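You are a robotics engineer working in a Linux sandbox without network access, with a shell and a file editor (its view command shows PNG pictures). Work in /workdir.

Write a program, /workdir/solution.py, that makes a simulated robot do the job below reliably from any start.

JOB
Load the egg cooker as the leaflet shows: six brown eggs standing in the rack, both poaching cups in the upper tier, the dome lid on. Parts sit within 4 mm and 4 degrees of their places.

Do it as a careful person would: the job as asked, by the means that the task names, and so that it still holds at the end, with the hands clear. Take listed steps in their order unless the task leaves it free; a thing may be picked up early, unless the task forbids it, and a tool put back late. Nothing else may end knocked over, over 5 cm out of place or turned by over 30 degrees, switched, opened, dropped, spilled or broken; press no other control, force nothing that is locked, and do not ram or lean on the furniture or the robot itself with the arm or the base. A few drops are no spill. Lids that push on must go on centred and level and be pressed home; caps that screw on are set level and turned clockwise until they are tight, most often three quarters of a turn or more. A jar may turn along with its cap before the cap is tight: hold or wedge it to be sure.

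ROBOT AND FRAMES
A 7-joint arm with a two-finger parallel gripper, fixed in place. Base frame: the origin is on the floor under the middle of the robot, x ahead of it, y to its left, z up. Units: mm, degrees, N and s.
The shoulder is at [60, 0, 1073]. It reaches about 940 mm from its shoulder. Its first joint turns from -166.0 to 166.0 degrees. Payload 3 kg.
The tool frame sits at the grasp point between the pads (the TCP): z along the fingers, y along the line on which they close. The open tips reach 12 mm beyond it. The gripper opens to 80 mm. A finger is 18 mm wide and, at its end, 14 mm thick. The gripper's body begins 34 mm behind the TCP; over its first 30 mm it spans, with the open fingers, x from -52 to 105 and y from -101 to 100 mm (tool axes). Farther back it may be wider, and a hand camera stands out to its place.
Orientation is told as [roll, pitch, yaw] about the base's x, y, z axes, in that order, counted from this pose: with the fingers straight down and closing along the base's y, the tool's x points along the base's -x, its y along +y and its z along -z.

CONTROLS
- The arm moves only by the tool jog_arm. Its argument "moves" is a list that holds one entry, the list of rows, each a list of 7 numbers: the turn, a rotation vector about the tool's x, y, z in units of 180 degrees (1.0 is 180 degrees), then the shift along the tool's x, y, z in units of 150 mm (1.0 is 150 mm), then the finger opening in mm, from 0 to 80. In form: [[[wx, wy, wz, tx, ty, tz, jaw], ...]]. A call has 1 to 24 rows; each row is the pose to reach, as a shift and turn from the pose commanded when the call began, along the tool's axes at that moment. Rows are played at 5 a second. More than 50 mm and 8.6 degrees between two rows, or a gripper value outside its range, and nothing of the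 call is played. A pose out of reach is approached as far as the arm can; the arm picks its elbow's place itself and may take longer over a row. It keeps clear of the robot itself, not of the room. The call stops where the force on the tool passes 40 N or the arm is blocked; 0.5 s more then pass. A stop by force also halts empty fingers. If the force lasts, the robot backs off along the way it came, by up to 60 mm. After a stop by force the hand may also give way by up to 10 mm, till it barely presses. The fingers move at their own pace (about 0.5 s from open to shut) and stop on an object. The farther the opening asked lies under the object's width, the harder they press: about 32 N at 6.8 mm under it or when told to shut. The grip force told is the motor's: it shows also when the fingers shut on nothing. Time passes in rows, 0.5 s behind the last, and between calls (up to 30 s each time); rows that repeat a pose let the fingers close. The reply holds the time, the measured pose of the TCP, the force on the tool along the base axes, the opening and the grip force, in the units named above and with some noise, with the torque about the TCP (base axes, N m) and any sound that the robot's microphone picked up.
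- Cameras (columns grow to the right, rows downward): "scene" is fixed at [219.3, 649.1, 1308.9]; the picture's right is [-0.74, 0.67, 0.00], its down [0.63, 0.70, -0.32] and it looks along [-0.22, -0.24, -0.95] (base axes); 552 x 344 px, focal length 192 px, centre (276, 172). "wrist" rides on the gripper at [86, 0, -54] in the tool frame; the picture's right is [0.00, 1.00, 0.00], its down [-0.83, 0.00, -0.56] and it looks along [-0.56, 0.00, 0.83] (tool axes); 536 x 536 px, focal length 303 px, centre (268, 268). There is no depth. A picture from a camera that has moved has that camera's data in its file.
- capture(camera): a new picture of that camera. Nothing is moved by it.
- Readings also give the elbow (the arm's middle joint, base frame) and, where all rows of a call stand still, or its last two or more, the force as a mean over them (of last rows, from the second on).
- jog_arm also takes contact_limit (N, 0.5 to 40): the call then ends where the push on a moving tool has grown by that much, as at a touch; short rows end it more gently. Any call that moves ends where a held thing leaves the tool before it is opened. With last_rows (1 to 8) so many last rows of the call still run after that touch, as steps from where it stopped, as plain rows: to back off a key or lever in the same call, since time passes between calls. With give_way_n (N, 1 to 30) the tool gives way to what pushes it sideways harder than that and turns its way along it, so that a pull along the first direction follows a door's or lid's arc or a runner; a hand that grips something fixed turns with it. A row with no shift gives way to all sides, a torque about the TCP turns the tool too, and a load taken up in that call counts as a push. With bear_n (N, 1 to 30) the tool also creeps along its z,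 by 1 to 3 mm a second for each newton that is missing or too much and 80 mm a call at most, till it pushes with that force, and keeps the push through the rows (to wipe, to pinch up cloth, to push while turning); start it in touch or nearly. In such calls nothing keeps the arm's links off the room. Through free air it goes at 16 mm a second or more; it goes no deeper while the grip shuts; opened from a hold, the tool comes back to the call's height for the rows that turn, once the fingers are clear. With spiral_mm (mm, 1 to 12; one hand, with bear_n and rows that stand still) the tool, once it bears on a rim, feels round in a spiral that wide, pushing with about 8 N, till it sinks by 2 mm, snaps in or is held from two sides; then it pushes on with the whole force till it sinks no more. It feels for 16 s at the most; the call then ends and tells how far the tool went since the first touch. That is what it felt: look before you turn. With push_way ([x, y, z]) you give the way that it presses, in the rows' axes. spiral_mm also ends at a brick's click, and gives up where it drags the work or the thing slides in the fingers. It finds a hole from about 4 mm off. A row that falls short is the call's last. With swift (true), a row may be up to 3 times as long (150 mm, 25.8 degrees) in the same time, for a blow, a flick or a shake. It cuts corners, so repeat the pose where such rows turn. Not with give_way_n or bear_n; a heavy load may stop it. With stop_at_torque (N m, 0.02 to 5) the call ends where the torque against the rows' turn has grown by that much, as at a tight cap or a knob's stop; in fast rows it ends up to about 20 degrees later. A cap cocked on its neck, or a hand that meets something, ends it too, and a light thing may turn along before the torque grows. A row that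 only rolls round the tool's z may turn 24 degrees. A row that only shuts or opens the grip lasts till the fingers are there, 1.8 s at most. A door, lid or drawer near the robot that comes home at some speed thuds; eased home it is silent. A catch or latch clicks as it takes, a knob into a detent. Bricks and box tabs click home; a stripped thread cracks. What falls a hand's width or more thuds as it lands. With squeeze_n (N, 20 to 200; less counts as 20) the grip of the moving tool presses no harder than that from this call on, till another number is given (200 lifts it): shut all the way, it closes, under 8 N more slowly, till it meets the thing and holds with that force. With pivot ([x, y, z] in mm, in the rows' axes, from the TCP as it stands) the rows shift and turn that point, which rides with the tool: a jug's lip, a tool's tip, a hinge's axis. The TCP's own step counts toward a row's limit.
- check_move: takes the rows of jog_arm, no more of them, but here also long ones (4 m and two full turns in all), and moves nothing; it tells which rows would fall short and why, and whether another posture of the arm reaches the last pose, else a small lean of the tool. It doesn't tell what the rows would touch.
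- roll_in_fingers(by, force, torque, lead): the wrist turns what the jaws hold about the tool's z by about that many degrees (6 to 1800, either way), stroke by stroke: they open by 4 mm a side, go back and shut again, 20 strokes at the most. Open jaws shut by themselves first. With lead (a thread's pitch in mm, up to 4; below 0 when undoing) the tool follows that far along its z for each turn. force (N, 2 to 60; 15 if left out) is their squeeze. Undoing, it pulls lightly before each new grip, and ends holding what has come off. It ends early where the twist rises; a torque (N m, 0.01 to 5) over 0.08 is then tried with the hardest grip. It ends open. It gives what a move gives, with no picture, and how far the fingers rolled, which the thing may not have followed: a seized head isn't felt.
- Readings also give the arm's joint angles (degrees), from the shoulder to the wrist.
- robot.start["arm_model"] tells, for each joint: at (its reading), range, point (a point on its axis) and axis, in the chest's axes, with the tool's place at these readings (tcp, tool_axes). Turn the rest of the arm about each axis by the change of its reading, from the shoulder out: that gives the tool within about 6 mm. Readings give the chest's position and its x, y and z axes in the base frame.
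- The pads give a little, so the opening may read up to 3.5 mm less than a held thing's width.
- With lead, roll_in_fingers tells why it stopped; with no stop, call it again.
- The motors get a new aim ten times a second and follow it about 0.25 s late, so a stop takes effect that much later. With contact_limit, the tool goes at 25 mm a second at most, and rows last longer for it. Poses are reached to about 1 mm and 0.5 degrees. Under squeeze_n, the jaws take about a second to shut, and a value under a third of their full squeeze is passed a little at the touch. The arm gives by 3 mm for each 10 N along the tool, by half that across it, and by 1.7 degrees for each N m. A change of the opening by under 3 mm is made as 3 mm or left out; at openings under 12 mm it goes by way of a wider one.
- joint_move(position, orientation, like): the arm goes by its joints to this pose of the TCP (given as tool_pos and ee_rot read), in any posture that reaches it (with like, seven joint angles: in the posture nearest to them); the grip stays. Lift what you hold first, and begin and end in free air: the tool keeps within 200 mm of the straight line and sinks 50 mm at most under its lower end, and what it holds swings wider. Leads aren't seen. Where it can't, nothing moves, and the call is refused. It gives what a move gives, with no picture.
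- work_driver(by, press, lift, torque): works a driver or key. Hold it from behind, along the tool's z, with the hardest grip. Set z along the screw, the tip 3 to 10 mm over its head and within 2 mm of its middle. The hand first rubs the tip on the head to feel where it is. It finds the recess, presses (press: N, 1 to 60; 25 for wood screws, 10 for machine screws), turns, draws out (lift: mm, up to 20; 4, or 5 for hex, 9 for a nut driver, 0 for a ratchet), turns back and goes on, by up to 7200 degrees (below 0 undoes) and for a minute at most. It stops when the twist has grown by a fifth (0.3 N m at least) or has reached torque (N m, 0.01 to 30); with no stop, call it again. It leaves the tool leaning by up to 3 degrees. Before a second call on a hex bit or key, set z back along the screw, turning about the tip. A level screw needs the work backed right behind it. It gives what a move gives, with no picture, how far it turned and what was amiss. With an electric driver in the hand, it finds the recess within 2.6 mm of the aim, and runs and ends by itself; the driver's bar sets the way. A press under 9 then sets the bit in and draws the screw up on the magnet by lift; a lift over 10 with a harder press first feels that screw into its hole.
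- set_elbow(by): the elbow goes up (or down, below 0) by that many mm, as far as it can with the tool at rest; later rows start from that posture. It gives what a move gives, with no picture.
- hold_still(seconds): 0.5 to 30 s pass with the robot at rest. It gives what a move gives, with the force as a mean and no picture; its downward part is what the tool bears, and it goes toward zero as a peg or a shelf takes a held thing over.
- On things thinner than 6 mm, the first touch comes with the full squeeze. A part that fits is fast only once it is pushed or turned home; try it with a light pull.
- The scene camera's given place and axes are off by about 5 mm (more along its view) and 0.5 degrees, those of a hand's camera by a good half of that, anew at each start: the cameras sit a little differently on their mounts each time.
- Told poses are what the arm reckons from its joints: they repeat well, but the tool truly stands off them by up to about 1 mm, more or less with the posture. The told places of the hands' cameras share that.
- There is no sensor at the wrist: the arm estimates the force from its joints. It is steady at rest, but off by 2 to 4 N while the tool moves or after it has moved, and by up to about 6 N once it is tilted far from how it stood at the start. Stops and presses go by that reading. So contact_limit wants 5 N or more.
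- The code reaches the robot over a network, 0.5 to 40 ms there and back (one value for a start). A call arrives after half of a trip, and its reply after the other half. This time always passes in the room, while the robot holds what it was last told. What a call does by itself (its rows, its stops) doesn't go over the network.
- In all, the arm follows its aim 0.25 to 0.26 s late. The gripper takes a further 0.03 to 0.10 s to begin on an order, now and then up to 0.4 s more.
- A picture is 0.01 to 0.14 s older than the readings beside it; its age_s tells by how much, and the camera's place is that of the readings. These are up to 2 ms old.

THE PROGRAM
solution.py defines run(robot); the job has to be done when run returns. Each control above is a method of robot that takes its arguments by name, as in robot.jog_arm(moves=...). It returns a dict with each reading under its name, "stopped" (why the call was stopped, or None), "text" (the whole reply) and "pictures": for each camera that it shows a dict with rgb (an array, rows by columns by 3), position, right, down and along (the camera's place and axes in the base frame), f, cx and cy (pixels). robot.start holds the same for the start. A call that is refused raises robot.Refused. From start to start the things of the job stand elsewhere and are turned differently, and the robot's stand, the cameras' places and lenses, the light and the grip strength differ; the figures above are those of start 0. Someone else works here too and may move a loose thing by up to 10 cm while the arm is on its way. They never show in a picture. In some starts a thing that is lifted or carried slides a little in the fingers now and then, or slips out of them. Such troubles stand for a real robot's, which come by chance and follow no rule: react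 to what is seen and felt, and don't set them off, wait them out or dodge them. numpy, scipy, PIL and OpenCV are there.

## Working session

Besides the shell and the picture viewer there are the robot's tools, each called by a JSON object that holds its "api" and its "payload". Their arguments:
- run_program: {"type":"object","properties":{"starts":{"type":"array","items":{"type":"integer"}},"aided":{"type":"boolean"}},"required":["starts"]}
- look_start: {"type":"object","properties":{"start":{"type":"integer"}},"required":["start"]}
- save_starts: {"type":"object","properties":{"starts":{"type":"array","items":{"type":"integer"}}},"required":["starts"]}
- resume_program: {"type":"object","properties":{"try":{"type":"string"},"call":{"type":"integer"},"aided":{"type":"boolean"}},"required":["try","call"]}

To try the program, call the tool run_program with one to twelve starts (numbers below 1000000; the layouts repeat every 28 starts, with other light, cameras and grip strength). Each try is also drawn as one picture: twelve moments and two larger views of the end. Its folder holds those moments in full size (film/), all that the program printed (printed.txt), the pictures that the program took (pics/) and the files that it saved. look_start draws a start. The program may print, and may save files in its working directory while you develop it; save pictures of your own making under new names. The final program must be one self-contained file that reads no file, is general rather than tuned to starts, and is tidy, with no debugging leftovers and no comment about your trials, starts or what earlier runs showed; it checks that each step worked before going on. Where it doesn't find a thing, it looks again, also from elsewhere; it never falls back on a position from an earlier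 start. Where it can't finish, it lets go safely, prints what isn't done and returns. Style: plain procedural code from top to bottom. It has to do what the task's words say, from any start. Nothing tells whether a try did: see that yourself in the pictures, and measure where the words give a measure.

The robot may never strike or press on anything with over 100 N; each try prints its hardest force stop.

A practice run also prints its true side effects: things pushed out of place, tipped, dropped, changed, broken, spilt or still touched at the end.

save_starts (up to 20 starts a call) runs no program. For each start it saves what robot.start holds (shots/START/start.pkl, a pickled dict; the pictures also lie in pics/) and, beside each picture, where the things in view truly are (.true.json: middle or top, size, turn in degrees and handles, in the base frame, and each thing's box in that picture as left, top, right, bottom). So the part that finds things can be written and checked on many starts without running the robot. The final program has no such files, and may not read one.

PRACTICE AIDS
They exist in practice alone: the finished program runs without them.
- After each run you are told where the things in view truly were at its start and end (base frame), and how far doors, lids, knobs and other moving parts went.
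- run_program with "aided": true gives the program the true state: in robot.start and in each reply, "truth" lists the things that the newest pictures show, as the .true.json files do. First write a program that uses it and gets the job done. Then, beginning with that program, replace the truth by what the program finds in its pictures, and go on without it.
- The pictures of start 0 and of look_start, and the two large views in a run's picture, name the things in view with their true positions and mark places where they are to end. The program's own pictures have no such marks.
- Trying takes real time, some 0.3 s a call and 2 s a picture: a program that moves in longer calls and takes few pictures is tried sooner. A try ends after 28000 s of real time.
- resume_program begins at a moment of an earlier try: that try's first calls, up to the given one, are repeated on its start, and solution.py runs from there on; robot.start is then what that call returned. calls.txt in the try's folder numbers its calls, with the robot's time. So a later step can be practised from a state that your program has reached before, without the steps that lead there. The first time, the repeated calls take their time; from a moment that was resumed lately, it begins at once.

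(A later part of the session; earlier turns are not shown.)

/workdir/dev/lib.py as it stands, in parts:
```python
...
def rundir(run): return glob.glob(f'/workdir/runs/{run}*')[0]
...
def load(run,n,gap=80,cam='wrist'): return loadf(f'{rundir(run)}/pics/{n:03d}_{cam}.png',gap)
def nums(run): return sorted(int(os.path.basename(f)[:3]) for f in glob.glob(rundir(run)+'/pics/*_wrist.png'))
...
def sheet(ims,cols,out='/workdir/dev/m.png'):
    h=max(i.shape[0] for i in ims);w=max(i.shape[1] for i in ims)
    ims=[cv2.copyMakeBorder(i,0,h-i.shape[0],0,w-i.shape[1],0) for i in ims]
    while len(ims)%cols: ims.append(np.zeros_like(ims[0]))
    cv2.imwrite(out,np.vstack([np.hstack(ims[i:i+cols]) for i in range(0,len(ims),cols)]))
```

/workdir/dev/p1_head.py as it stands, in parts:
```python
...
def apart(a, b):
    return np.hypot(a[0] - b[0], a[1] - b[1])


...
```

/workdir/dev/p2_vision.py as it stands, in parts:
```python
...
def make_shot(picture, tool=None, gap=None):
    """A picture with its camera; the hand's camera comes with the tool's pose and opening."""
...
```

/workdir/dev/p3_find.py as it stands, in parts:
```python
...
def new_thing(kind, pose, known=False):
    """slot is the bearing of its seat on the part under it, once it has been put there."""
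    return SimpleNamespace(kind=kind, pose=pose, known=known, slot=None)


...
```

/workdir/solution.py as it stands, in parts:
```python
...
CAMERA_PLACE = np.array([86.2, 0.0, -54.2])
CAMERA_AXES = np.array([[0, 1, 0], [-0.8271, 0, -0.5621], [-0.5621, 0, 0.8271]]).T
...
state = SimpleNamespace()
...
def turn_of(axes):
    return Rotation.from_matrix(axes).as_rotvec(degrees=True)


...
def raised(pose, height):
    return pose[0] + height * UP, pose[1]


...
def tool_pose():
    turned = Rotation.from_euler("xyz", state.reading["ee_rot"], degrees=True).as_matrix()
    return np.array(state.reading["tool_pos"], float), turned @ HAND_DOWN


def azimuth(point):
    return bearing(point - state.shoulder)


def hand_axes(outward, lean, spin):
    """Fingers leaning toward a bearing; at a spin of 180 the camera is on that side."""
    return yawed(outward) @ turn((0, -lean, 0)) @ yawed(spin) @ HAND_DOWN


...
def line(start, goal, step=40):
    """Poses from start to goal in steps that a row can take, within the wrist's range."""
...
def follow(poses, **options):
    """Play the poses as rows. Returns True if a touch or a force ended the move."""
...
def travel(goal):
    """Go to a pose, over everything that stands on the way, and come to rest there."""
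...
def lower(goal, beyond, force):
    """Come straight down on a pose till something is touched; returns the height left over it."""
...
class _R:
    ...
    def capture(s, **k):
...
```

```bash
cd /workdir && cat runs/011_start3/log.txt | cut -c1-190; ls runs/011_start3; head -c 1500 runs/011_start3/calls.txt; cat runs/011_start3/printed.txt
```

```text
  21.4 #3 survey ['rack', 'egg', 'tier', 'cup', 'lid'] [('rack', [298.0, 853.0, 749.0]), ('egg', [141.0, 788.0, 783.0]), ('egg', [227.0, 699.0, 783.0]), ('egg', [139.0, 700.0, 783.0]), ('egg
  40.9 #8 calib [-0.54 -0.64  0.23  0.19 -0.25  0.07] [378.0 590.7 739.9] yaw -0.0 tilt(0.0 0.0) ERR (0.1 0.7 -0.1) yaw 44.0 truetilt 0
  48.1 #10 lamp [378.0 590.7 739.9] yaw -44.3 tilt(0.0 0.0) ERR (0.0 0.7 -0.1) yaw -0.3 truetilt 0
  58.6 #12 study rack 0 (75, 42) [297.2 855.0 748.1] yaw 26.1 tilt(0.1 -0.2) ERR (0.3 -0.1 0.6) yaw 0.1 truetilt 0 share 0.98 
  63.1 #12   lower 0.3 [0.  0.  0.3] [1.6, 1.4, 2.1] spin 180
  70.0 #13   grip rack [-22.6   0.1  24.7] [377.7 590.5 811.8] yaw 16.0 tilt(-0.1 -0.1) ERR (-0.3 0.5 0.3) yaw -0.0 truetilt 0 share 0.85 gap 11.6
  70.0 #13   support True [378.2 590.5 739.9] yaw -44.3 tilt(-0.0 0.0) ERR (0.2 0.5 -0.1) yaw -0.3 truetilt 0
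  73.5 #13   lower 0.4 [-0.4  0.9  0.4] [0.5, 0.1, 1.8] spin 183
  86.0 #15 study rack 0 (60, 34) [378.0 591.6 784.5] yaw 15.5 tilt(-0.0 -0.0) ERR (-0.0 0.6 1.0) yaw 0.5 truetilt 0 share 0.75 MISFIT 1.3 0.2
  97.9 #17 study egg 0 (0, 0) [225.9 700.3 783.3] yaw -0.0 tilt(1.5 2.3) ERR (-0.1 0.3 0.3) yaw - truetilt 2 share 0.97 
 102.3 #17   lower -0.7 [ 0.2  0.4 -0.7] [2.4, -0.3, 2.5] spin 103
 114.1 #18   grip egg [-0.3  0.2  0.7] [428.3 605.9 831.7] yaw -161.1 tilt(0.0 0.1) ERR (-0.7 0.9 -0.3) yaw - truetilt 2 share 0.66 gap 39.2
 114.1 #18   support True [378.0 591.4 784.3] yaw 15.5 tilt(-0.0 -0.0) ERR (-0.0 0.4 0.8) yaw 0.5 truetilt 0
 117.9 #18   lower -0.8 [ 0.7  1.2 -0.8] [0.9, -0.4, 1.6] spin -40
 130.0 #20 study egg 0 (15, 0) [428.9 606.4 807.0] yaw -161.6 tilt(1.6 1.0) ERR (-0.1 0.4 -0.0) yaw - truetilt 2 share 1.00 MISFIT 1.4 1.9
 142.2 #22 study egg 60 (305, 0) [181.3 658.0 783.6] yaw 0.0 tilt(0.8 2.2) ERR (0.3 -0.0 0.6) yaw - truetilt 2 share 0.99 
 146.7 #22   lower -0.7 [ 0.4  1.5 -0.7] [1.9, -0.8, 2.1] spin 45
 153.7 #23   grip egg [1.1 1.3 0.4] [391.9 643.3 832.0] yaw -32.6 tilt(-0.2 -0.1) ERR (-1.1 0.3 1.0) yaw - truetilt 2 share 0.38 gap 39.6
 153.7 #23   support True [378.9 592.0 784.2] yaw 15.6 tilt(-0.0 -0.0) ERR (-0.1 -0.0 0.7) yaw 0.6 truetilt 0
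 156.9 #23   lower 3.2 [0.5 1.2 3.2] [2.9, -0.8, 2.4] spin 30
 158.0 #24   grip egg [1.1 1.3 0.4] [392.6 643.9 832.2] yaw -32.6 tilt(-0.2 0.0) ERR (-1.4 -0.1 0.2) yaw - truetilt 2 share 0.42 gap 39.6
 158.0 #24   support True [378.9 592.1 784.1] yaw 15.6 tilt(-0.0 -0.0) ERR (-0.1 0.1 0.6) yaw 0.6 truetilt 0
 161.3 #24   lower 3.2 [0.9 1.1 3.2] [1.4, -0.8, 1.9] spin 30
 162.4 #25   grip egg [1.1 1.3 0.4] [393.1 643.5 832.4] yaw -32.5 tilt(-0.2 0.0) ERR (-0.9 0.5 0.4) yaw - truetilt 2 share 0.40 gap 39.6
 162.4 #25   support True [379.1 592.0 784.1] yaw 15.6 tilt(-0.0 -0.0) ERR (0.1 -0.0 0.6) yaw 0.6 truetilt 0
 165.6 #25   lower 3.4 [0.8 0.8 3.4] [2.1, -0.7, 2.7] spin 30
 166.7 #26   grip egg [1.1 1.3 0.4] [392.5 643.6 831.4] yaw -32.5 tilt(-0.2 0.0) ERR (-1.5 0.6 0.4) yaw - truetilt 2 share 0.36 gap 39.6
 166.7 #26   support True [378.8 592.1 784.0] yaw 15.6 tilt(-0.0 -0.0) ERR (-0.2 0.1 0.5) yaw 0.6 truetilt 0
 170.0 #26   lower 3.5 [1.  1.4 3.5] [0.0, 1.2, 3.1] spin 30
 171.1 #27   grip egg [1.1 1.3 0.4] [392.7 644.2 831.9] yaw -32.6 tilt(-0.2 0.0) ERR (-1.3 0.2 0.9) yaw - truetilt 2 share 0.37 gap 39.6
 171.1 #27   support True [379.0 592.2 784.0] yaw 15.6 tilt(-0.0 -0.0) ERR (0.0 0.2 0.5) yaw 0.6 truetilt 0
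 174.3 #27   lower 3.5 [1.  1.4 3.5] [0.2, 0.4, 1.0] spin 30
 175.4 #28   grip egg [1.1 1.3 0.4] [392.9 643.7 831.7] yaw -32.5 tilt(-0.2 0.0) ERR (-1.1 -0.3 0.7) yaw - truetilt 2 share 0.38 gap 39.6
 175.4 #28   support True [379.0 592.0 783.9] yaw 15.6 tilt(-0.0 -0.0) ERR (-0.0 -0.0 0.4) yaw 0.6 truetilt 0
 178.6 #28   lower 3.4 [0.6 1.4 3.4] [-0.3, -0.8, 1.2] spin 30
 180.7 #28 end cpu 21
calls.txt
film
film.png
log.txt
pics
printed.txt
rec.pkl
solution.py
1 5.9 s jog_arm
2 10.4 s jog_arm
3 10.4 s capture
4 13.9 s jog_arm
5 13.9 s capture
6 21.4 s jog_arm
7 21.4 s capture
8 27.7 s jog_arm
9 27.7 s capture
10 29.6 s jog_arm
11 29.6 s capture
12 33.4 s jog_arm
13 33.4 s capture
14 37.1 s jog_arm
15 37.1 s capture
16 40.9 s jog_arm
17 40.9 s capture
18 46.5 s jog_arm
19 46.6 s capture
20 48.1 s jog_arm
21 48.1 s capture
22 52.9 s jog_arm
23 53.6 s jog_arm
24 53.6 s capture
25 58.6 s jog_arm
26 58.6 s capture
27 59.6 s jog_arm
28 63.1 s jog_arm
29 65.2 s jog_arm
30 66.9 s jog_arm
31 70.0 s jog_arm
32 70.1 s capture
33 71.0 s jog_arm
34 73.5 s jog_arm
35 75.0 s jog_arm
36 76.7 s jog_arm
37 81.3 s jog_arm
38 81.3 s capture
39 86.0 s jog_arm
40 86.0 s capture
41 90.9 s jog_arm
42 92.8 s jog_arm
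43 92.8 s capture
44 97.9 s jog_arm
45 97.9 s capture
46 98.8 s jog_arm
47 102.3 s jog_arm
48 104.6 s jog_arm
49 106.3 s jog_arm
50 111.0 s jog_arm
51 114.1 s jog_arm
52 114.1 s capture
53 115.3 s jog_arm
54 117.9 s jog_arm
55 119.4 s jog_arm
56 121.1 s jog_arm
57 125.5 s jog_arm
58 125.5 s capture
59 130.0 s jog_arm
60 130.0 s capture
61 134.9 s jog_arm
62 137.2 s jog_arm
63 137.2 s capture
64 142.2 s jog_arm
65 142.2 s capture
66 143.1 s jog_arm
67 146.7 s jog_arm
68 148.6 s jog_arm
69 150.3 s jog_arm
70 153.7 s jog_arm
71 153.7 s capture
72 154.7 s jog_arm
73 156.9 s jog_arm
74 158.0 s jog_arm
75 158.0 s capture
76 159.1 s jog_arm
77 161.3 s jog_arm
78 162.4 s jog_arm
79 162.4 s capture
80 163.4 s jog_arm
81 165.6 s jog_arm
82 166.7 s jog_arStopped: the egg doesn't go into its seat. Not done: egg, egg, egg, egg, egg, tier, cup, cup, lid.
```

```bash
cd /workdir && cat > dev/exp_track.py <<'EOF'

def run(robot):
    import pickle
    state.robot, state.reading, state.jaw = robot, robot.start, 80
    state.aim, state.mount, state.things, state.held = tool_pose(), np.zeros(6), [], None
    state.shoulder = np.add(robot.start["chest position"], robot.start["arm_model"]["point"][1])
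    state.table = 740
    f = open("log.txt", "w")
    def note(tag):
        m = tool_pose()
        print(tag, "aim", state.aim[0].round(1), "m-aim", (m[0] - state.aim[0]).round(2), turn_of(m[1] @ state.aim[1].T).round(2), state.reading["wrist_force"], state.reading["stopped"], file=f, flush=True)
    def cam(tag):
        r = robot.capture(camera="wrist"); p = r["pictures"]["wrist"]
        ax = np.array([p["right"], p["down"], p["along"]]).T @ CAMERA_AXES.T
        print(tag, "cam-tool - aim", (np.array(p["position"]) - ax @ CAMERA_PLACE - state.aim[0]).round(2), turn_of(ax @ state.aim[1].T).round(2), r.get("tool_pos"), file=f, flush=True)
    note("start")
    for k in range(3):
        state.reading = robot.hold_still(seconds=0.5); note("still")
    for P, spin in (((400, 600, 900), 180), ((400, 600, 900), 90), ((170, 700, 900), 180)):
        P = np.array(P, float)
        goal = (P, hand_axes(azimuth(P), 0, spin))
        travel(goal); note("travel")
        for k in range(4):
            state.reading = robot.hold_still(seconds=0.5); note("  still")
        for k in range(2): cam("  ")
        for k in range(2):
            follow([state.aim] * 2); note("  rows")
        for d in ((0, 0, 30), (0, 0, 30), (0, 0, -30), (20, 0, 0), (-20, 0, 0), (0, 20, 0), (0, -20, 0)):
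            follow(line(state.aim, (P + d, goal[1]))); follow(line(state.aim, goal) + [goal]); note("  from %s" % (d,))
            state.reading = robot.hold_still(seconds=0.5); note("      still")
        for k in range(3):
            follow(line(state.aim, raised(goal, 30)) + [raised(goal, 30)]); note("  up")
            lower(goal, 0, 8); note("  lower")
    print(state.reading["text"], file=f)
EOF
cat dev/p[1-4]_*.py dev/exp_track.py > solution.py
```

```text
(no output)
```

{"api": "run_program", "payload": {"starts": [3], "aided": true}}

```text
start 3: the program ran to its end; ended at 132 s after 121 calls; force stops 0; side effects: none; picture: runs/012_start3/film.png
truly, at the start (base frame, mm): egg cooker base middle [378.0, 590.0, 770.0], turned -44.0 degrees; egg rack middle [297.0, 855.0, 773.0], turned -34.0 degrees; brown egg middle [95.0, 747.0, 783.0], turned -47.0 degrees; brown egg middle [138.0, 702.0, 783.0], turned -47.0 degrees; brown egg middle [181.0, 657.0, 783.0], turned -47.0 degrees; brown egg middle [140.0, 790.0, 783.0], turned -47.0 degrees; brown egg middle [183.0, 745.0, 783.0], turned -47.0 degrees; brown egg middle [226.0, 700.0, 783.0], turned -47.0 degrees; upper tier middle [508.0, 357.0, 801.0], turned -19.0 degrees; poaching cup middle [618.0, 237.0, 762.0], turned -39.0 degrees; poaching cup middle [680.0, 315.0, 762.0], turned -39.0 degrees; dome lid middle [638.0, 519.0, 789.0], turned -39.0 degrees; pink egg holder middle [161.0, 723.0, 756.0], turned -46.0 degrees
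truly, at the end (base frame, mm): egg cooker base middle [309.0, 535.0, 770.0], turned -43.0 degrees; egg rack middle [297.0, 855.0, 773.0], turned -34.0 degrees; brown egg middle [95.0, 747.0, 783.0], turned -47.0 degrees; brown egg middle [138.0, 702.0, 783.0], turned -47.0 degrees; brown egg middle [181.0, 657.0, 783.0], turned -47.0 degrees; brown egg middle [140.0, 790.0, 783.0], turned -47.0 degrees; brown egg middle [183.0, 745.0, 783.0], turned -47.0 degrees; brown egg middle [226.0, 700.0, 783.0], turned -47.0 degrees; upper tier middle [508.0, 357.0, 801.0], turned -19.0 degrees; poaching cup middle [618.0, 237.0, 762.0], turned -39.0 degrees; poaching cup middle [680.0, 315.0, 762.0], turned -39.0 degrees; dome lid middle [638.0, 519.0, 789.0], turned -39.0 degrees; pink egg holder middle [161.0, 723.0, 756.0], turned -46.0 degrees; grey cutting board middle [233.0, 792.0, 744.0], turned -46.0 degrees
```

```bash
cd /workdir && cat runs/012_start3/log.txt | cut -c1-170
```

```text
start aim [  70.7  386.4 1036.7] m-aim [0. 0. 0.] [0. 0. 0.] [0.0, 0.0, 0.0] None
still aim [  70.7  386.4 1036.7] m-aim [ 0.   0.  -0.1] [0. 0. 0.] [0.0, 0.1, 0.0] None
still aim [  70.7  386.4 1036.7] m-aim [0. 0. 0.] [0. 0. 0.] [0.0, 0.0, -0.1] None
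still aim [  70.7  386.4 1036.7] m-aim [0. 0. 0.] [0. 0. 0.] [0.0, 0.0, 0.0] None
travel aim [400. 600. 900.] m-aim [-0.1  0.   0.1] [-0.09  0.05  0.04] [3.2, 0.8, 0.7] None
  still aim [400. 600. 900.] m-aim [-0.1  0.   0.2] [-0.09  0.05  0.04] [3.2, 0.9, 0.6] None
  still aim [400. 600. 900.] m-aim [-0.1  0.   0.1] [-0.09  0.05  0.04] [3.3, 0.9, 0.7] None
  still aim [400. 600. 900.] m-aim [-0.1  0.   0.2] [-0.09  0.05  0.04] [3.2, 0.9, 0.6] None
  still aim [400. 600. 900.] m-aim [-0.1  0.   0.2] [-0.09  0.05  0.04] [3.3, 0.8, 0.6] None
   cam-tool - aim [-0.95  0.39  0.3 ] [-0.02  0.11  0.12] None
   cam-tool - aim [-0.95  0.39  0.3 ] [-0.02  0.11  0.12] None
  rows aim [400. 600. 900.] m-aim [-0.1  0.   0.1] [-0.09  0.05  0.04] [3.2, 0.9, 0.7] None
  rows aim [400. 600. 900.] m-aim [-0.1  0.   0.1] [-0.09  0.05  0.04] [3.3, 0.8, 0.6] None
  from (0, 0, 30) aim [400. 600. 900.] m-aim [-0.7 -0.1 -0.2] [-0.09  0.05  0.04] [2.4, 0.3, 0.7] None
      still aim [400. 600. 900.] m-aim [-0.7  0.   0. ] [-0.09  0.05  0.04] [2.3, 0.3, 0.6] None
  from (0, 0, 30) aim [400. 600. 900.] m-aim [-0.2  0.5 -0.6] [-0.09  0.05  0.04] [2.4, -0.6, 0.3] None
      still aim [400. 600. 900.] m-aim [-0.2  0.5 -0.3] [-0.09  0.05  0.04] [2.5, -0.7, 0.3] None
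  from (0, 0, -30) aim [400. 600. 900.] m-aim [0.1 0.6 0.5] [-0.09  0.05  0.04] [1.3, 1.7, 2.6] None
      still aim [400. 600. 900.] m-aim [0.  0.5 0.3] [-0.09  0.05  0.04] [1.4, 1.6, 2.7] None
  from (20, 0, 0) aim [400. 600. 900.] m-aim [-0.3  0.1  0.1] [-0.09  0.05  0.04] [3.2, 0.6, -0.4] None
      still aim [400. 600. 900.] m-aim [-0.1  0.1  0. ] [-0.09  0.05  0.04] [3.2, 0.5, -0.3] None
  from (-20, 0, 0) aim [400. 600. 900.] m-aim [-0.6 -0.2 -0.2] [-0.04  0.14  0.04] [1.2, -0.1, -0.3] None
      still aim [400. 600. 900.] m-aim [-0.7 -0.1 -0.1] [-0.09  0.05  0.04] [1.2, -0.1, -0.4] None
  from (0, 20, 0) aim [400. 600. 900.] m-aim [-0.1 -0.4 -0.4] [0.   0.   0.04] [1.6, -0.2, 0.5] None
      still aim [400. 600. 900.] m-aim [-0.2 -0.3 -0.4] [-0.09  0.05  0.04] [1.6, -0.2, 0.5] None
  from (0, -20, 0) aim [400. 600. 900.] m-aim [-0.6 -0.2 -0.7] [-0.09  0.05  0.04] [1.1, -0.7, 0.1] None
      still aim [400. 600. 900.] m-aim [-0.5 -0.3 -0.5] [-0.09  0.05  0.04] [1.0, -0.8, 0.0] None
  up aim [400. 600. 930.] m-aim [-0.5  0.2  0.1] [0.   0.   0.04] [1.2, -0.3, 0.1] None
  lower aim [400. 600. 900.] m-aim [ 0.3  0.2 -0.3] [-0.09  0.05  0.04] [2.5, -0.5, 0.2] None
  up aim [400. 600. 930.] m-aim [0.5 0.5 0.6] [0.   0.   0.04] [1.6, 0.1, 1.3] None
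  lower aim [400. 600. 900.] m-aim [ 0.1  0.3 -0.4] [-0.09  0.05  0.04] [1.7, 0.1, 0.1] None
  up aim [400. 600. 930.] m-aim [ 0.1  0.2 -0.1] [0.   0.   0.04] [1.7, 0.1, 0.3] None
  lower aim [400. 600. 900.] m-aim [-0.3  0.5 -0.4] [-0.09  0.05  0.04] [0.8, 1.4, 0.8] None
travel aim [400. 600. 900.] m-aim [-0.4  0.1 -0.1] [ 0.12 -0.19  0.14] [0.4, 0.1, 0.1] None
  still aim [400. 600. 900.] m-aim [-0.4  0.1 -0.1] [ 0.12 -0.19  0.14] [0.4, 0.1, 0.1] None
  still aim [400. 600. 900.] m-aim [-0.4  0.1  0. ] [ 0.12 -0.19  0.14] [0.4, 0.0, 0.2] None
  still aim [400. 600. 900.] m-aim [-0.4  0.1  0. ] [ 0.12 -0.19  0.14] [0.4, 0.0, 0.2] None
  still aim [400. 600. 900.] m-aim [-0.4  0.1  0. ] [ 0.12 -0.19  0.14] [0.4, 0.1, 0.3] None
   cam-tool - aim [-1.15  0.58  0.38] [ 0.2  -0.13  0.23] None
   cam-tool - aim [-1.15  0.58  0.38] [ 0.2  -0.13  0.23] None
  rows aim [400. 600. 900.] m-aim [-0.4  0.1  0. ] [ 0.12 -0.19  0.14] [0.3, 0.1, 0.2] None
  rows aim [400. 600. 900.] m-aim [-0.4  0.1  0. ] [ 0.12 -0.19  0.14] [0.4, 0.1, 0.2] None
  from (0, 0, 30) aim [400. 600. 900.] m-aim [0.3 0.4 0.1] [ 0.12 -0.19  0.14] [1.2, 0.3, 0.6] None
      still aim [400. 600. 900.] m-aim [0.1 0.6 0.3] [ 0.12 -0.19  0.14] [1.3, 0.3, 0.6] None
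  from (0, 0, 30) aim [400. 600. 900.] m-aim [ 0.1 -0.1 -0.7] [-0.14 -0.04  0.04] [3.4, 1.0, 1.6] None
      still aim [400. 600. 900.] m-aim [-0.3  0.4 -0.3] [-0.05 -0.09  0.04] [3.2, 0.9, 1.8] None
  from (0, 0, -30) aim [400. 600. 900.] m-aim [ 0.2  0.2 -0.5] [-0.05 -0.09  0.04] [1.2, 0.6, 0.8] None
      still aim [400. 600. 900.] m-aim [ 0.2  0.2 -0.6] [-0.05 -0.09  0.04] [1.3, 0.6, 0.9] None
  from (20, 0, 0) aim [400. 600. 900.] m-aim [ 0.   0.2 -0.1] [-0.05 -0.09  0.04] [1.6, 1.0, 0.7] None
      still aim [400. 600. 900.] m-aim [-0.1  0.3  0. ] [-0.05 -0.09  0.04] [1.6, 1.0, 0.8] None
  from (-20, 0, 0) aim [400. 600. 900.] m-aim [-0.3 -0.3 -0.1] [-0.14 -0.04  0.04] [2.3, 0.9, 2.2] None
      still aim [400. 600. 900.] m-aim [-0.6 -0.2  0. ] [-0.05 -0.09  0.04] [2.3, 0.8, 2.3] None
  from (0, 20, 0) aim [400. 600. 900.] m-aim [-0.4  0.  -0.3] [-0.05 -0.09  0.04] [2.8, 1.3, 1.3] None
      still aim [400. 600. 900.] m-aim [-0.4  0.1 -0.4] [-0.05 -0.09  0.04] [2.7, 1.3, 1.3] None
  from (0, -20, 0) aim [400. 600. 900.] m-aim [-0.2  0.3 -0.1] [-0.14 -0.04  0.04] [-0.5, -0.8, 2.3] None
      still aim [400. 600. 900.] m-aim [-0.3  0.3  0. ] [-0.05 -0.09  0.04] [-0.3, -0.8, 2.0] None
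  up aim [400. 600. 930.] m-aim [-0.2  0.5  0.5] [-0.05 -0.09  0.04] [2.1, 0.0, 0.4] None
  lower aim [400. 600. 900.] m-aim [-0.5  0.5  0. ] [-0.05 -0.09  0.04] [2.1, -0.6, 2.1] None
  up aim [400. 600. 930.] m-aim [0.2 0.3 0.2] [-0.05 -0.09  0.04] [1.1, -0.7, 2.3] None
  lower aim [400. 600. 900.] m-aim [0.1 0.2 0.4] [-0.05 -0.09  0.04] [2.5, 0.5, 0.8] None
  up aim [400. 600. 930.] m-aim [ 0.2  0.2 -0.1] [-0.05 -0.09  0.04] [1.8, 0.9, 2.1] None
  lower aim [400. 600. 900.] m-aim [-0.2  0.   0.1] [-0.05 -0.09  0.04] [1.9, -0.3, 1.5] None
travel aim [170. 700. 900.] m-aim [-0.6  0.1  0. ] [-0.15 -0.28 -0.17] [1.0, 0.1, -0.6] None
  still aim [170. 700. 900.] m-aim [-0.4  0.2  0.2] [-0.15 -0.28 -0.27] [1.1, 0.2, -0.7] None
  still aim [170. 700. 900.] m-aim [-0.4  0.1  0.2] [-0.15 -0.28 -0.27] [1.0, 0.0, -0.6] None
  still aim [170. 700. 900.] m-aim [-0.4  0.2  0.2] [-0.15 -0.28 -0.27] [1.0, 0.1, -0.6] None
  still aim [170. 700. 900.] m-aim [-0.5  0.1  0.2] [-0.15 -0.28 -0.27] [0.9, 0.1, -0.7] None
   cam-tool - aim [-0.88  0.86  0.32] [-0.11 -0.22 -0.14] None
   cam-tool - aim [-0.87  0.86  0.32] [-0.11 -0.23 -0.14] None
  rows aim [170. 700. 900.] m-aim [-0.5  0.1  0.2] [-0.15 -0.28 -0.27] [1.1, 0.2, -0.7] None
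  rows aim [170. 700. 900.] m-aim [-0.4  0.1  0.2] [-0.15 -0.28 -0.27] [0.9, 0.1, -0.7] None
  from (0, 0, 30) aim [170. 700. 900.] m-aim [-0.5 -0.2 -0.2] [-0.15 -0.28 -0.27] [3.6, -2.3, 2.5] None
      still aim [170. 700. 900.] m-aim [-0.5 -0.1 -0.1] [-0.15 -0.28 -0.27] [3.6, -2.3, 2.6] None
  from (0, 0, 30) aim [170. 700. 900.] m-aim [-0.2  0.3 -0.2] [-0.15 -0.28 -0.27] [0.5, 0.4, 0.9] None
      still aim [170. 700. 900.] m-aim [-0.1  0.3 -0.1] [-0.15 -0.28 -0.27] [0.6, 0.5, 1.0] None
  from (0, 0, -30) aim [170. 700. 900.] m-aim [ 0.  -0.1 -0.3] [-0.15 -0.28 -0.27] [1.8, -0.4, 0.5] None
      still aim [170. 700. 900.] m-aim [-0.2 -0.1 -0.5] [-0.15 -0.28 -0.27] [1.8, -0.4, 0.6] None
  from (20, 0, 0) aim [170. 700. 900.] m-aim [-0.5  0.4  0. ] [-0.15 -0.28 -0.17] [1.4, -0.4, 2.0] None
      still aim [170. 700. 900.] m-aim [-0.1  0.3 -0.1] [-0.15 -0.28 -0.27] [1.3, -0.4, 2.1] None
  from (-20, 0, 0) aim [170. 700. 900.] m-aim [-0.6  0.   0.3] [-0.13 -0.18 -0.27] [2.1, 0.6, 0.4] None
      still aim [170. 700. 900.] m-aim [-0.7  0.1  0.4] [-0.15 -0.28 -0.27] [2.1, 0.6, 0.4] None
  from (0, 20, 0) aim [170. 700. 900.] m-aim [-0.1  0.3  0.3] [-0.15 -0.28 -0.27] [1.1, -0.6, 0.9] None
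      still aim [170. 700. 900.] m-aim [-0.4  0.4  0.1] [-0.15 -0.28 -0.27] [1.2, -0.5, 0.9] None
  from (0, -20, 0) aim [170. 700. 900.] m-aim [-0.5  0.3 -0.2] [-0.15 -0.28 -0.27] [1.5, -0.8, 1.0] None
      still aim [170. 700. 900.] m-aim [-0.6  0.1 -0.3] [-0.15 -0.28 -0.27] [1.6, -0.8, 0.8] None
  up aim [170. 700. 930.] m-aim [-0.1  0.7  0.1] [-0.13 -0.18 -0.27] [2.3, 1.1, 1.0] None
  lower aim [170. 700. 900.] m-aim [-0.1  0.1 -0.2] [-0.15 -0.28 -0.27] [0.8, 0.1, 2.5] None
  up aim [170. 700. 930.] m-aim [-0.2  0.1  0. ] [-0.05 -0.3  -0.27] [1.7, 0.4, 1.5] None
  lower aim [170. 700. 900.] m-aim [-0.1  0.  -0.6] [-0.15 -0.28 -0.27] [0.2, 0.1, 2.6] None
  up aim [170. 700. 930.] m-aim [-0.2  0.3 -0.3] [-0.13 -0.18 -0.27] [1.0, 1.5, 1.1] None
  lower aim [170. 700. 900.] m-aim [-0.3 -0.4  0.3] [-0.15 -0.28 -0.27] [2.4, 1.4, 1.2] None
time_s: 132.4
tool_pos: [169.7, 699.6, 900.3]
ee_rot: [0.3, -0.1, -99.2]
wrist_force: [2.4, 1.4, 1.2]
mean force: [2.39, 1.41, 1.18]
torque: [-0.16, 0.2, 0.15]
finger_gap: 80.0
grip_force: 0.1
joint angles: [69.5, 39.7, 14.5, 87.2, -11.6, 54.6, -173.2]
elbow: [132.9, 254.2, 1264.9]
joints allow a turn about the tool's z of: [320.0, -50.0]
chest position: [-0.0, 0.0, 1073.1]
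chest axes: [[1.0, 0.0, 0.0], [0.0, 1.0, 0.0], [0.0, 0.0, 1.0]]
```

View /workdir/runs/012_start3/film.png

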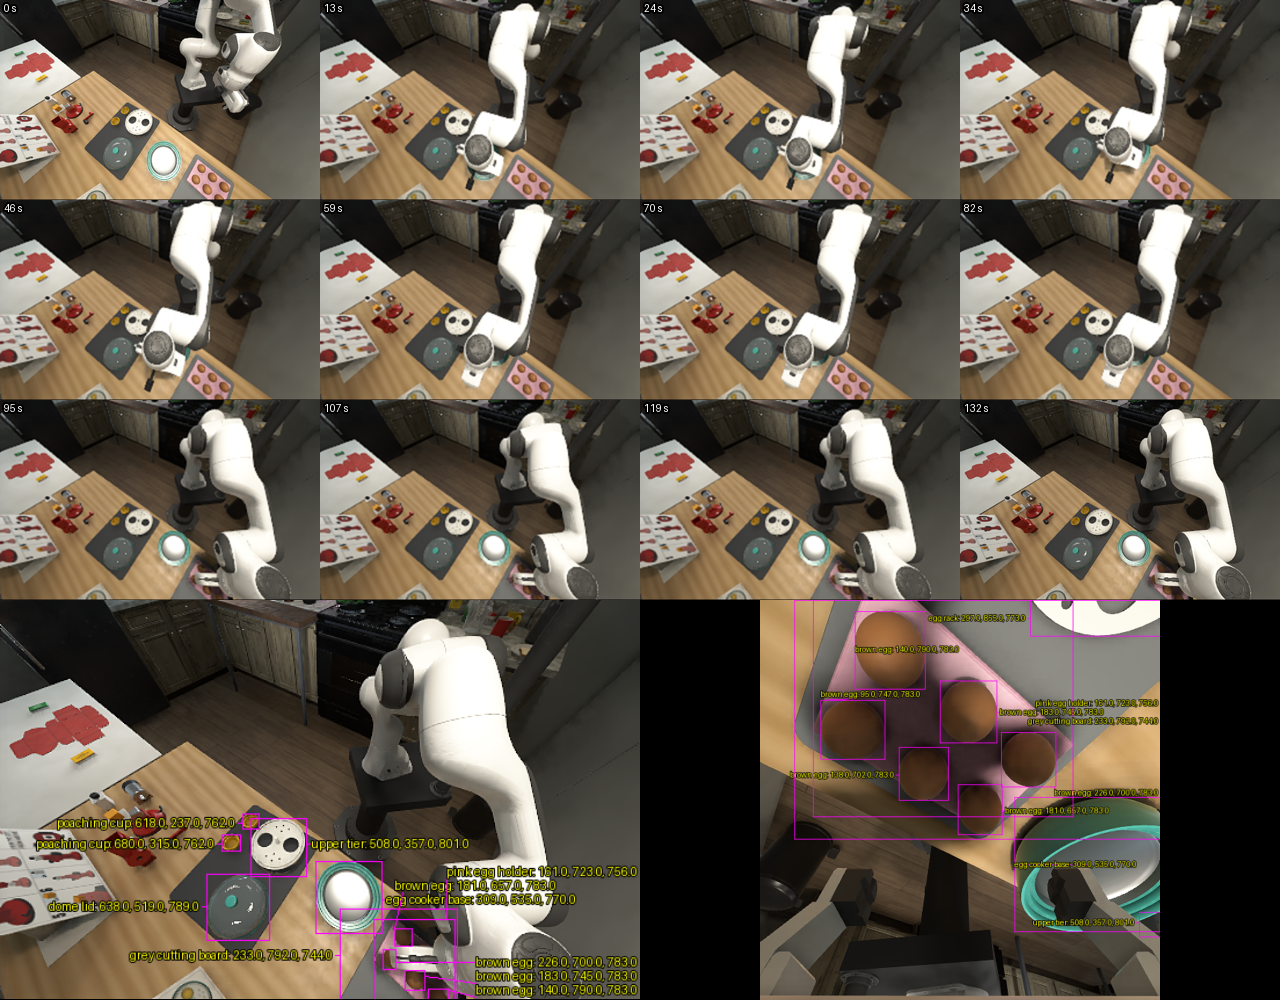

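```bash
cd /workdir && cat > dev/t13.py <<'EOF'
exec(open('/workdir/dev/lib.py').read())
run='011_start1'
rec=pickle.load(open(rundir(run)+'/rec.pkl','rb'))
print([t for t in rec[17]['truth'] if 'brown' in t['name']][0])
ims=[]
for n in (18,28,29,30,55,57):
    im=cv2.imread(f'{rundir(run)}/pics/{n:03d}_wrist.png'); ims.append(im)
sheet(ims,3)
EOF
python dev/t13.py; ls runs/011_start1/pics | head -5
```

```text
{'name': 'brown egg', 'centre': [81.0, 742.0, 783.0], 'size': [42.0, 42.0, 56.0], 'yaw': -47.0, 'tilt': 2, 'foot_top_z': [754.0, 812.0]}
000_scene.json
000_scene.png
000_wrist.json
000_wrist.png
004_wrist.json[ WARN:0@1.239] global loadsave.cpp:275 findDecoder imread_('/workdir/runs/011_start1/pics/029_wrist.png'): can't open/read file: check file path/integrity
[ WARN:0@1.241] global loadsave.cpp:275 findDecoder imread_('/workdir/runs/011_start1/pics/030_wrist.png'): can't open/read file: check file path/integrity
[ WARN:0@1.241] global loadsave.cpp:275 findDecoder imread_('/workdir/runs/011_start1/pics/055_wrist.png'): can't open/read file: check file path/integrity
Traceback (most recent call last):
  File "/workdir/dev/t13.py", line 8, in <module>
    sheet(ims,3)
    ~~~~~^^^^^^^
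  File "<string>", line 31, in sheet
  File "<string>", line 31, in <genexpr>
AttributeError: 'NoneType' object has no attribute 'shape'
```

View /workdir/dev/m.png

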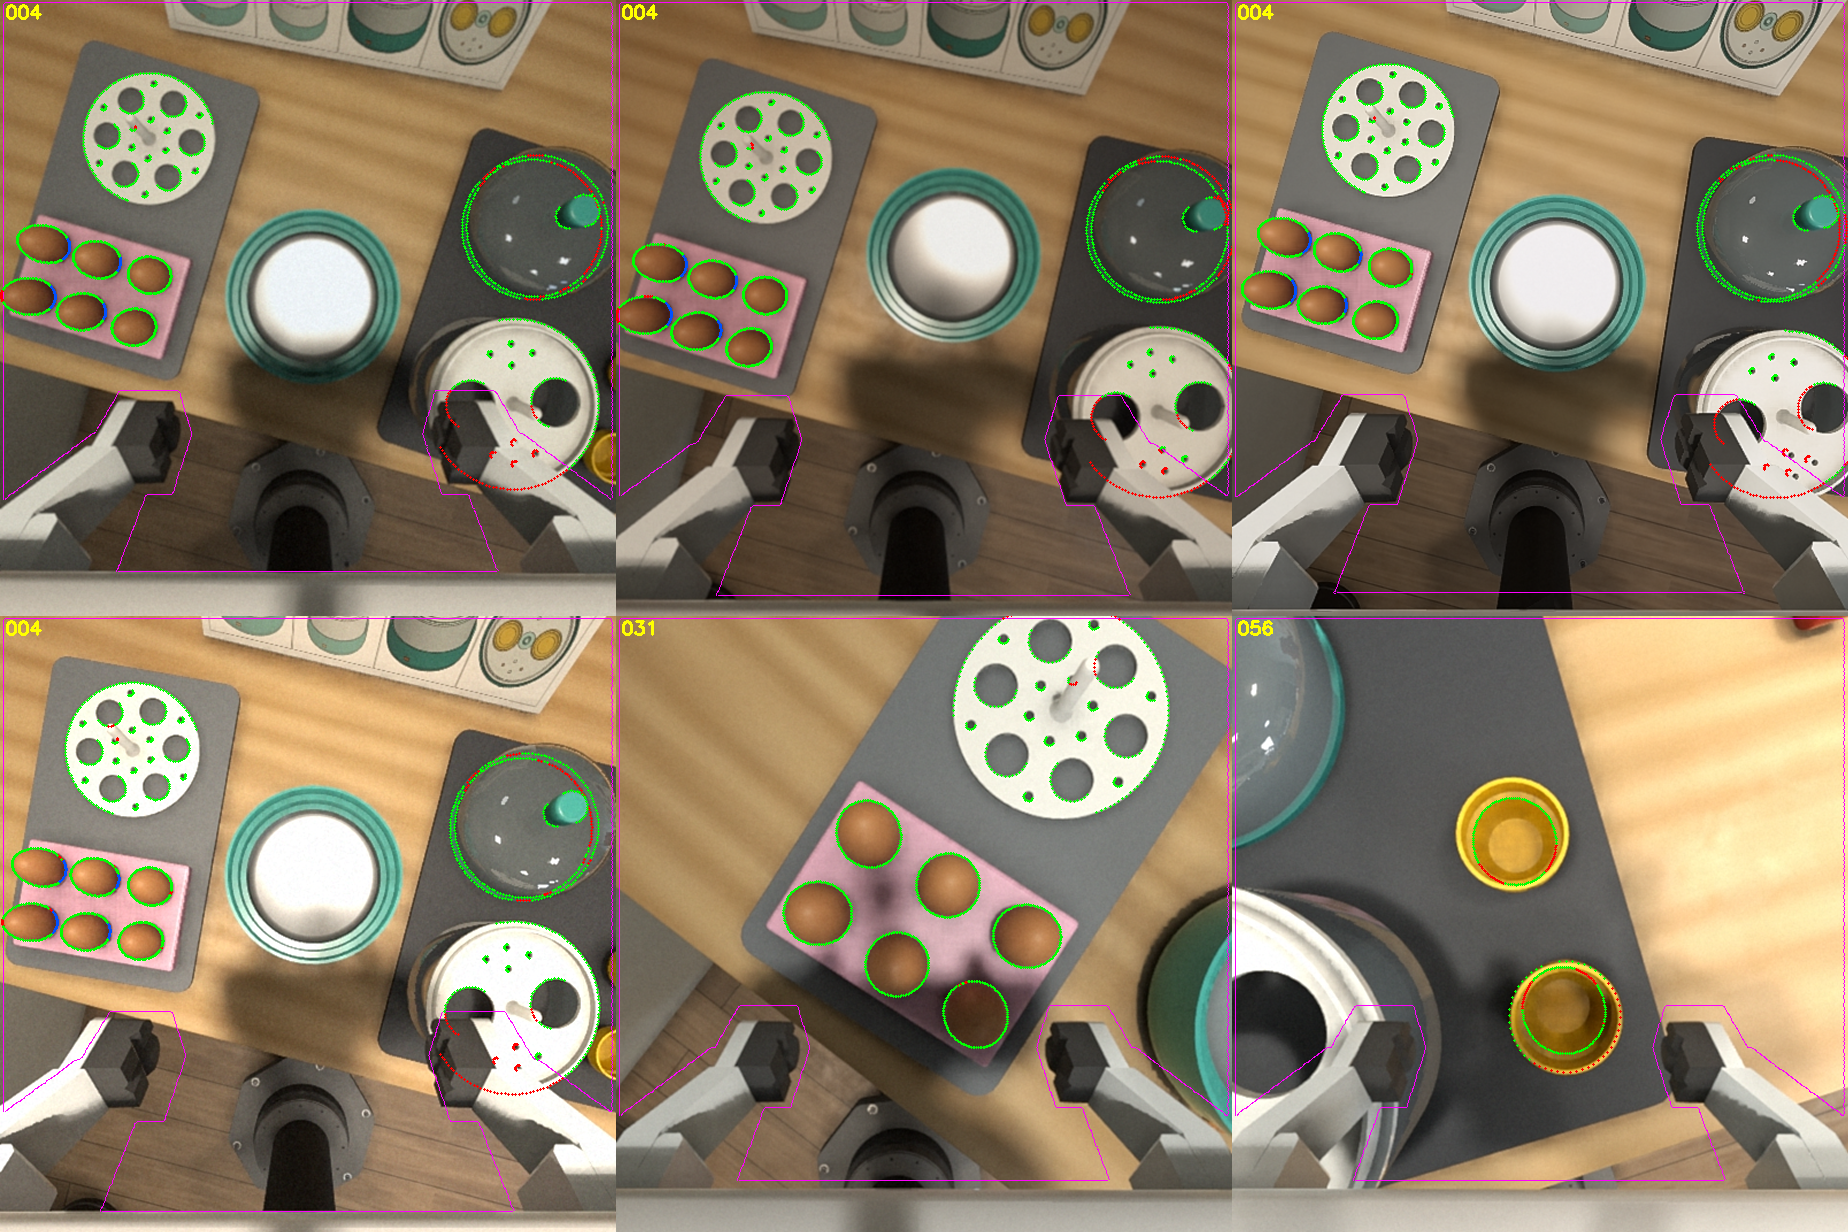

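```bash
cd /workdir && cat >> dev/lib.py <<'EOF'

_cache={}
def recs(run):
    if run not in _cache: _cache[run]=pickle.load(open(rundir(run)+'/rec.pkl','rb')),[n for n in nums(run) if n>0]
    return _cache[run][0]
def shot_of(run,k):
    r=recs(run)[k-1]; f=f'{rundir(run)}/pics/{_cache[run][1][k-1]:03d}_wrist.png'
    d=json.load(open(f[:-4]+'.json')); d['rgb']=cv2.imread(f)[:,:,::-1].copy()
    state.mount=r['mount']; s=make_shot(d,r['tool'],r['gap']); s.raw=d['rgb']; s.n=k; s.truth=r['truth']; s.gap=r['gap']; return s
def restore(run,k):
    r=recs(run)[k-1]; state.mount=r['mount']; state.things=[]; state.held=None; state.grip=r['grip']
    for kind,pose,slot,held in r['things']:
        t=new_thing(kind,pose,True); t.slot=slot; state.things.append(t)
        if held: state.held=t
    return shot_of(run,k)
def nearest(kind,p): return min((t for t in state.things if t.kind==kind),key=lambda t:apart(t.pose[0],p))
def true_of(shot,name,p): return min((t for t in shot.truth if name in t['name']),key=lambda t:apart(t['centre'],p))
EOF
cat > dev/t13.py <<'EOF'
exec(open('/workdir/dev/lib.py').read())
run='011_start1'
ims=[]
for n in (18,28,29,30,55,57):
    s=restore(run,n); ims.append(s.raw[:,:,::-1].copy())
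sheet(ims,3)
EOF
python dev/t13.py
```

```text
(no output)
```

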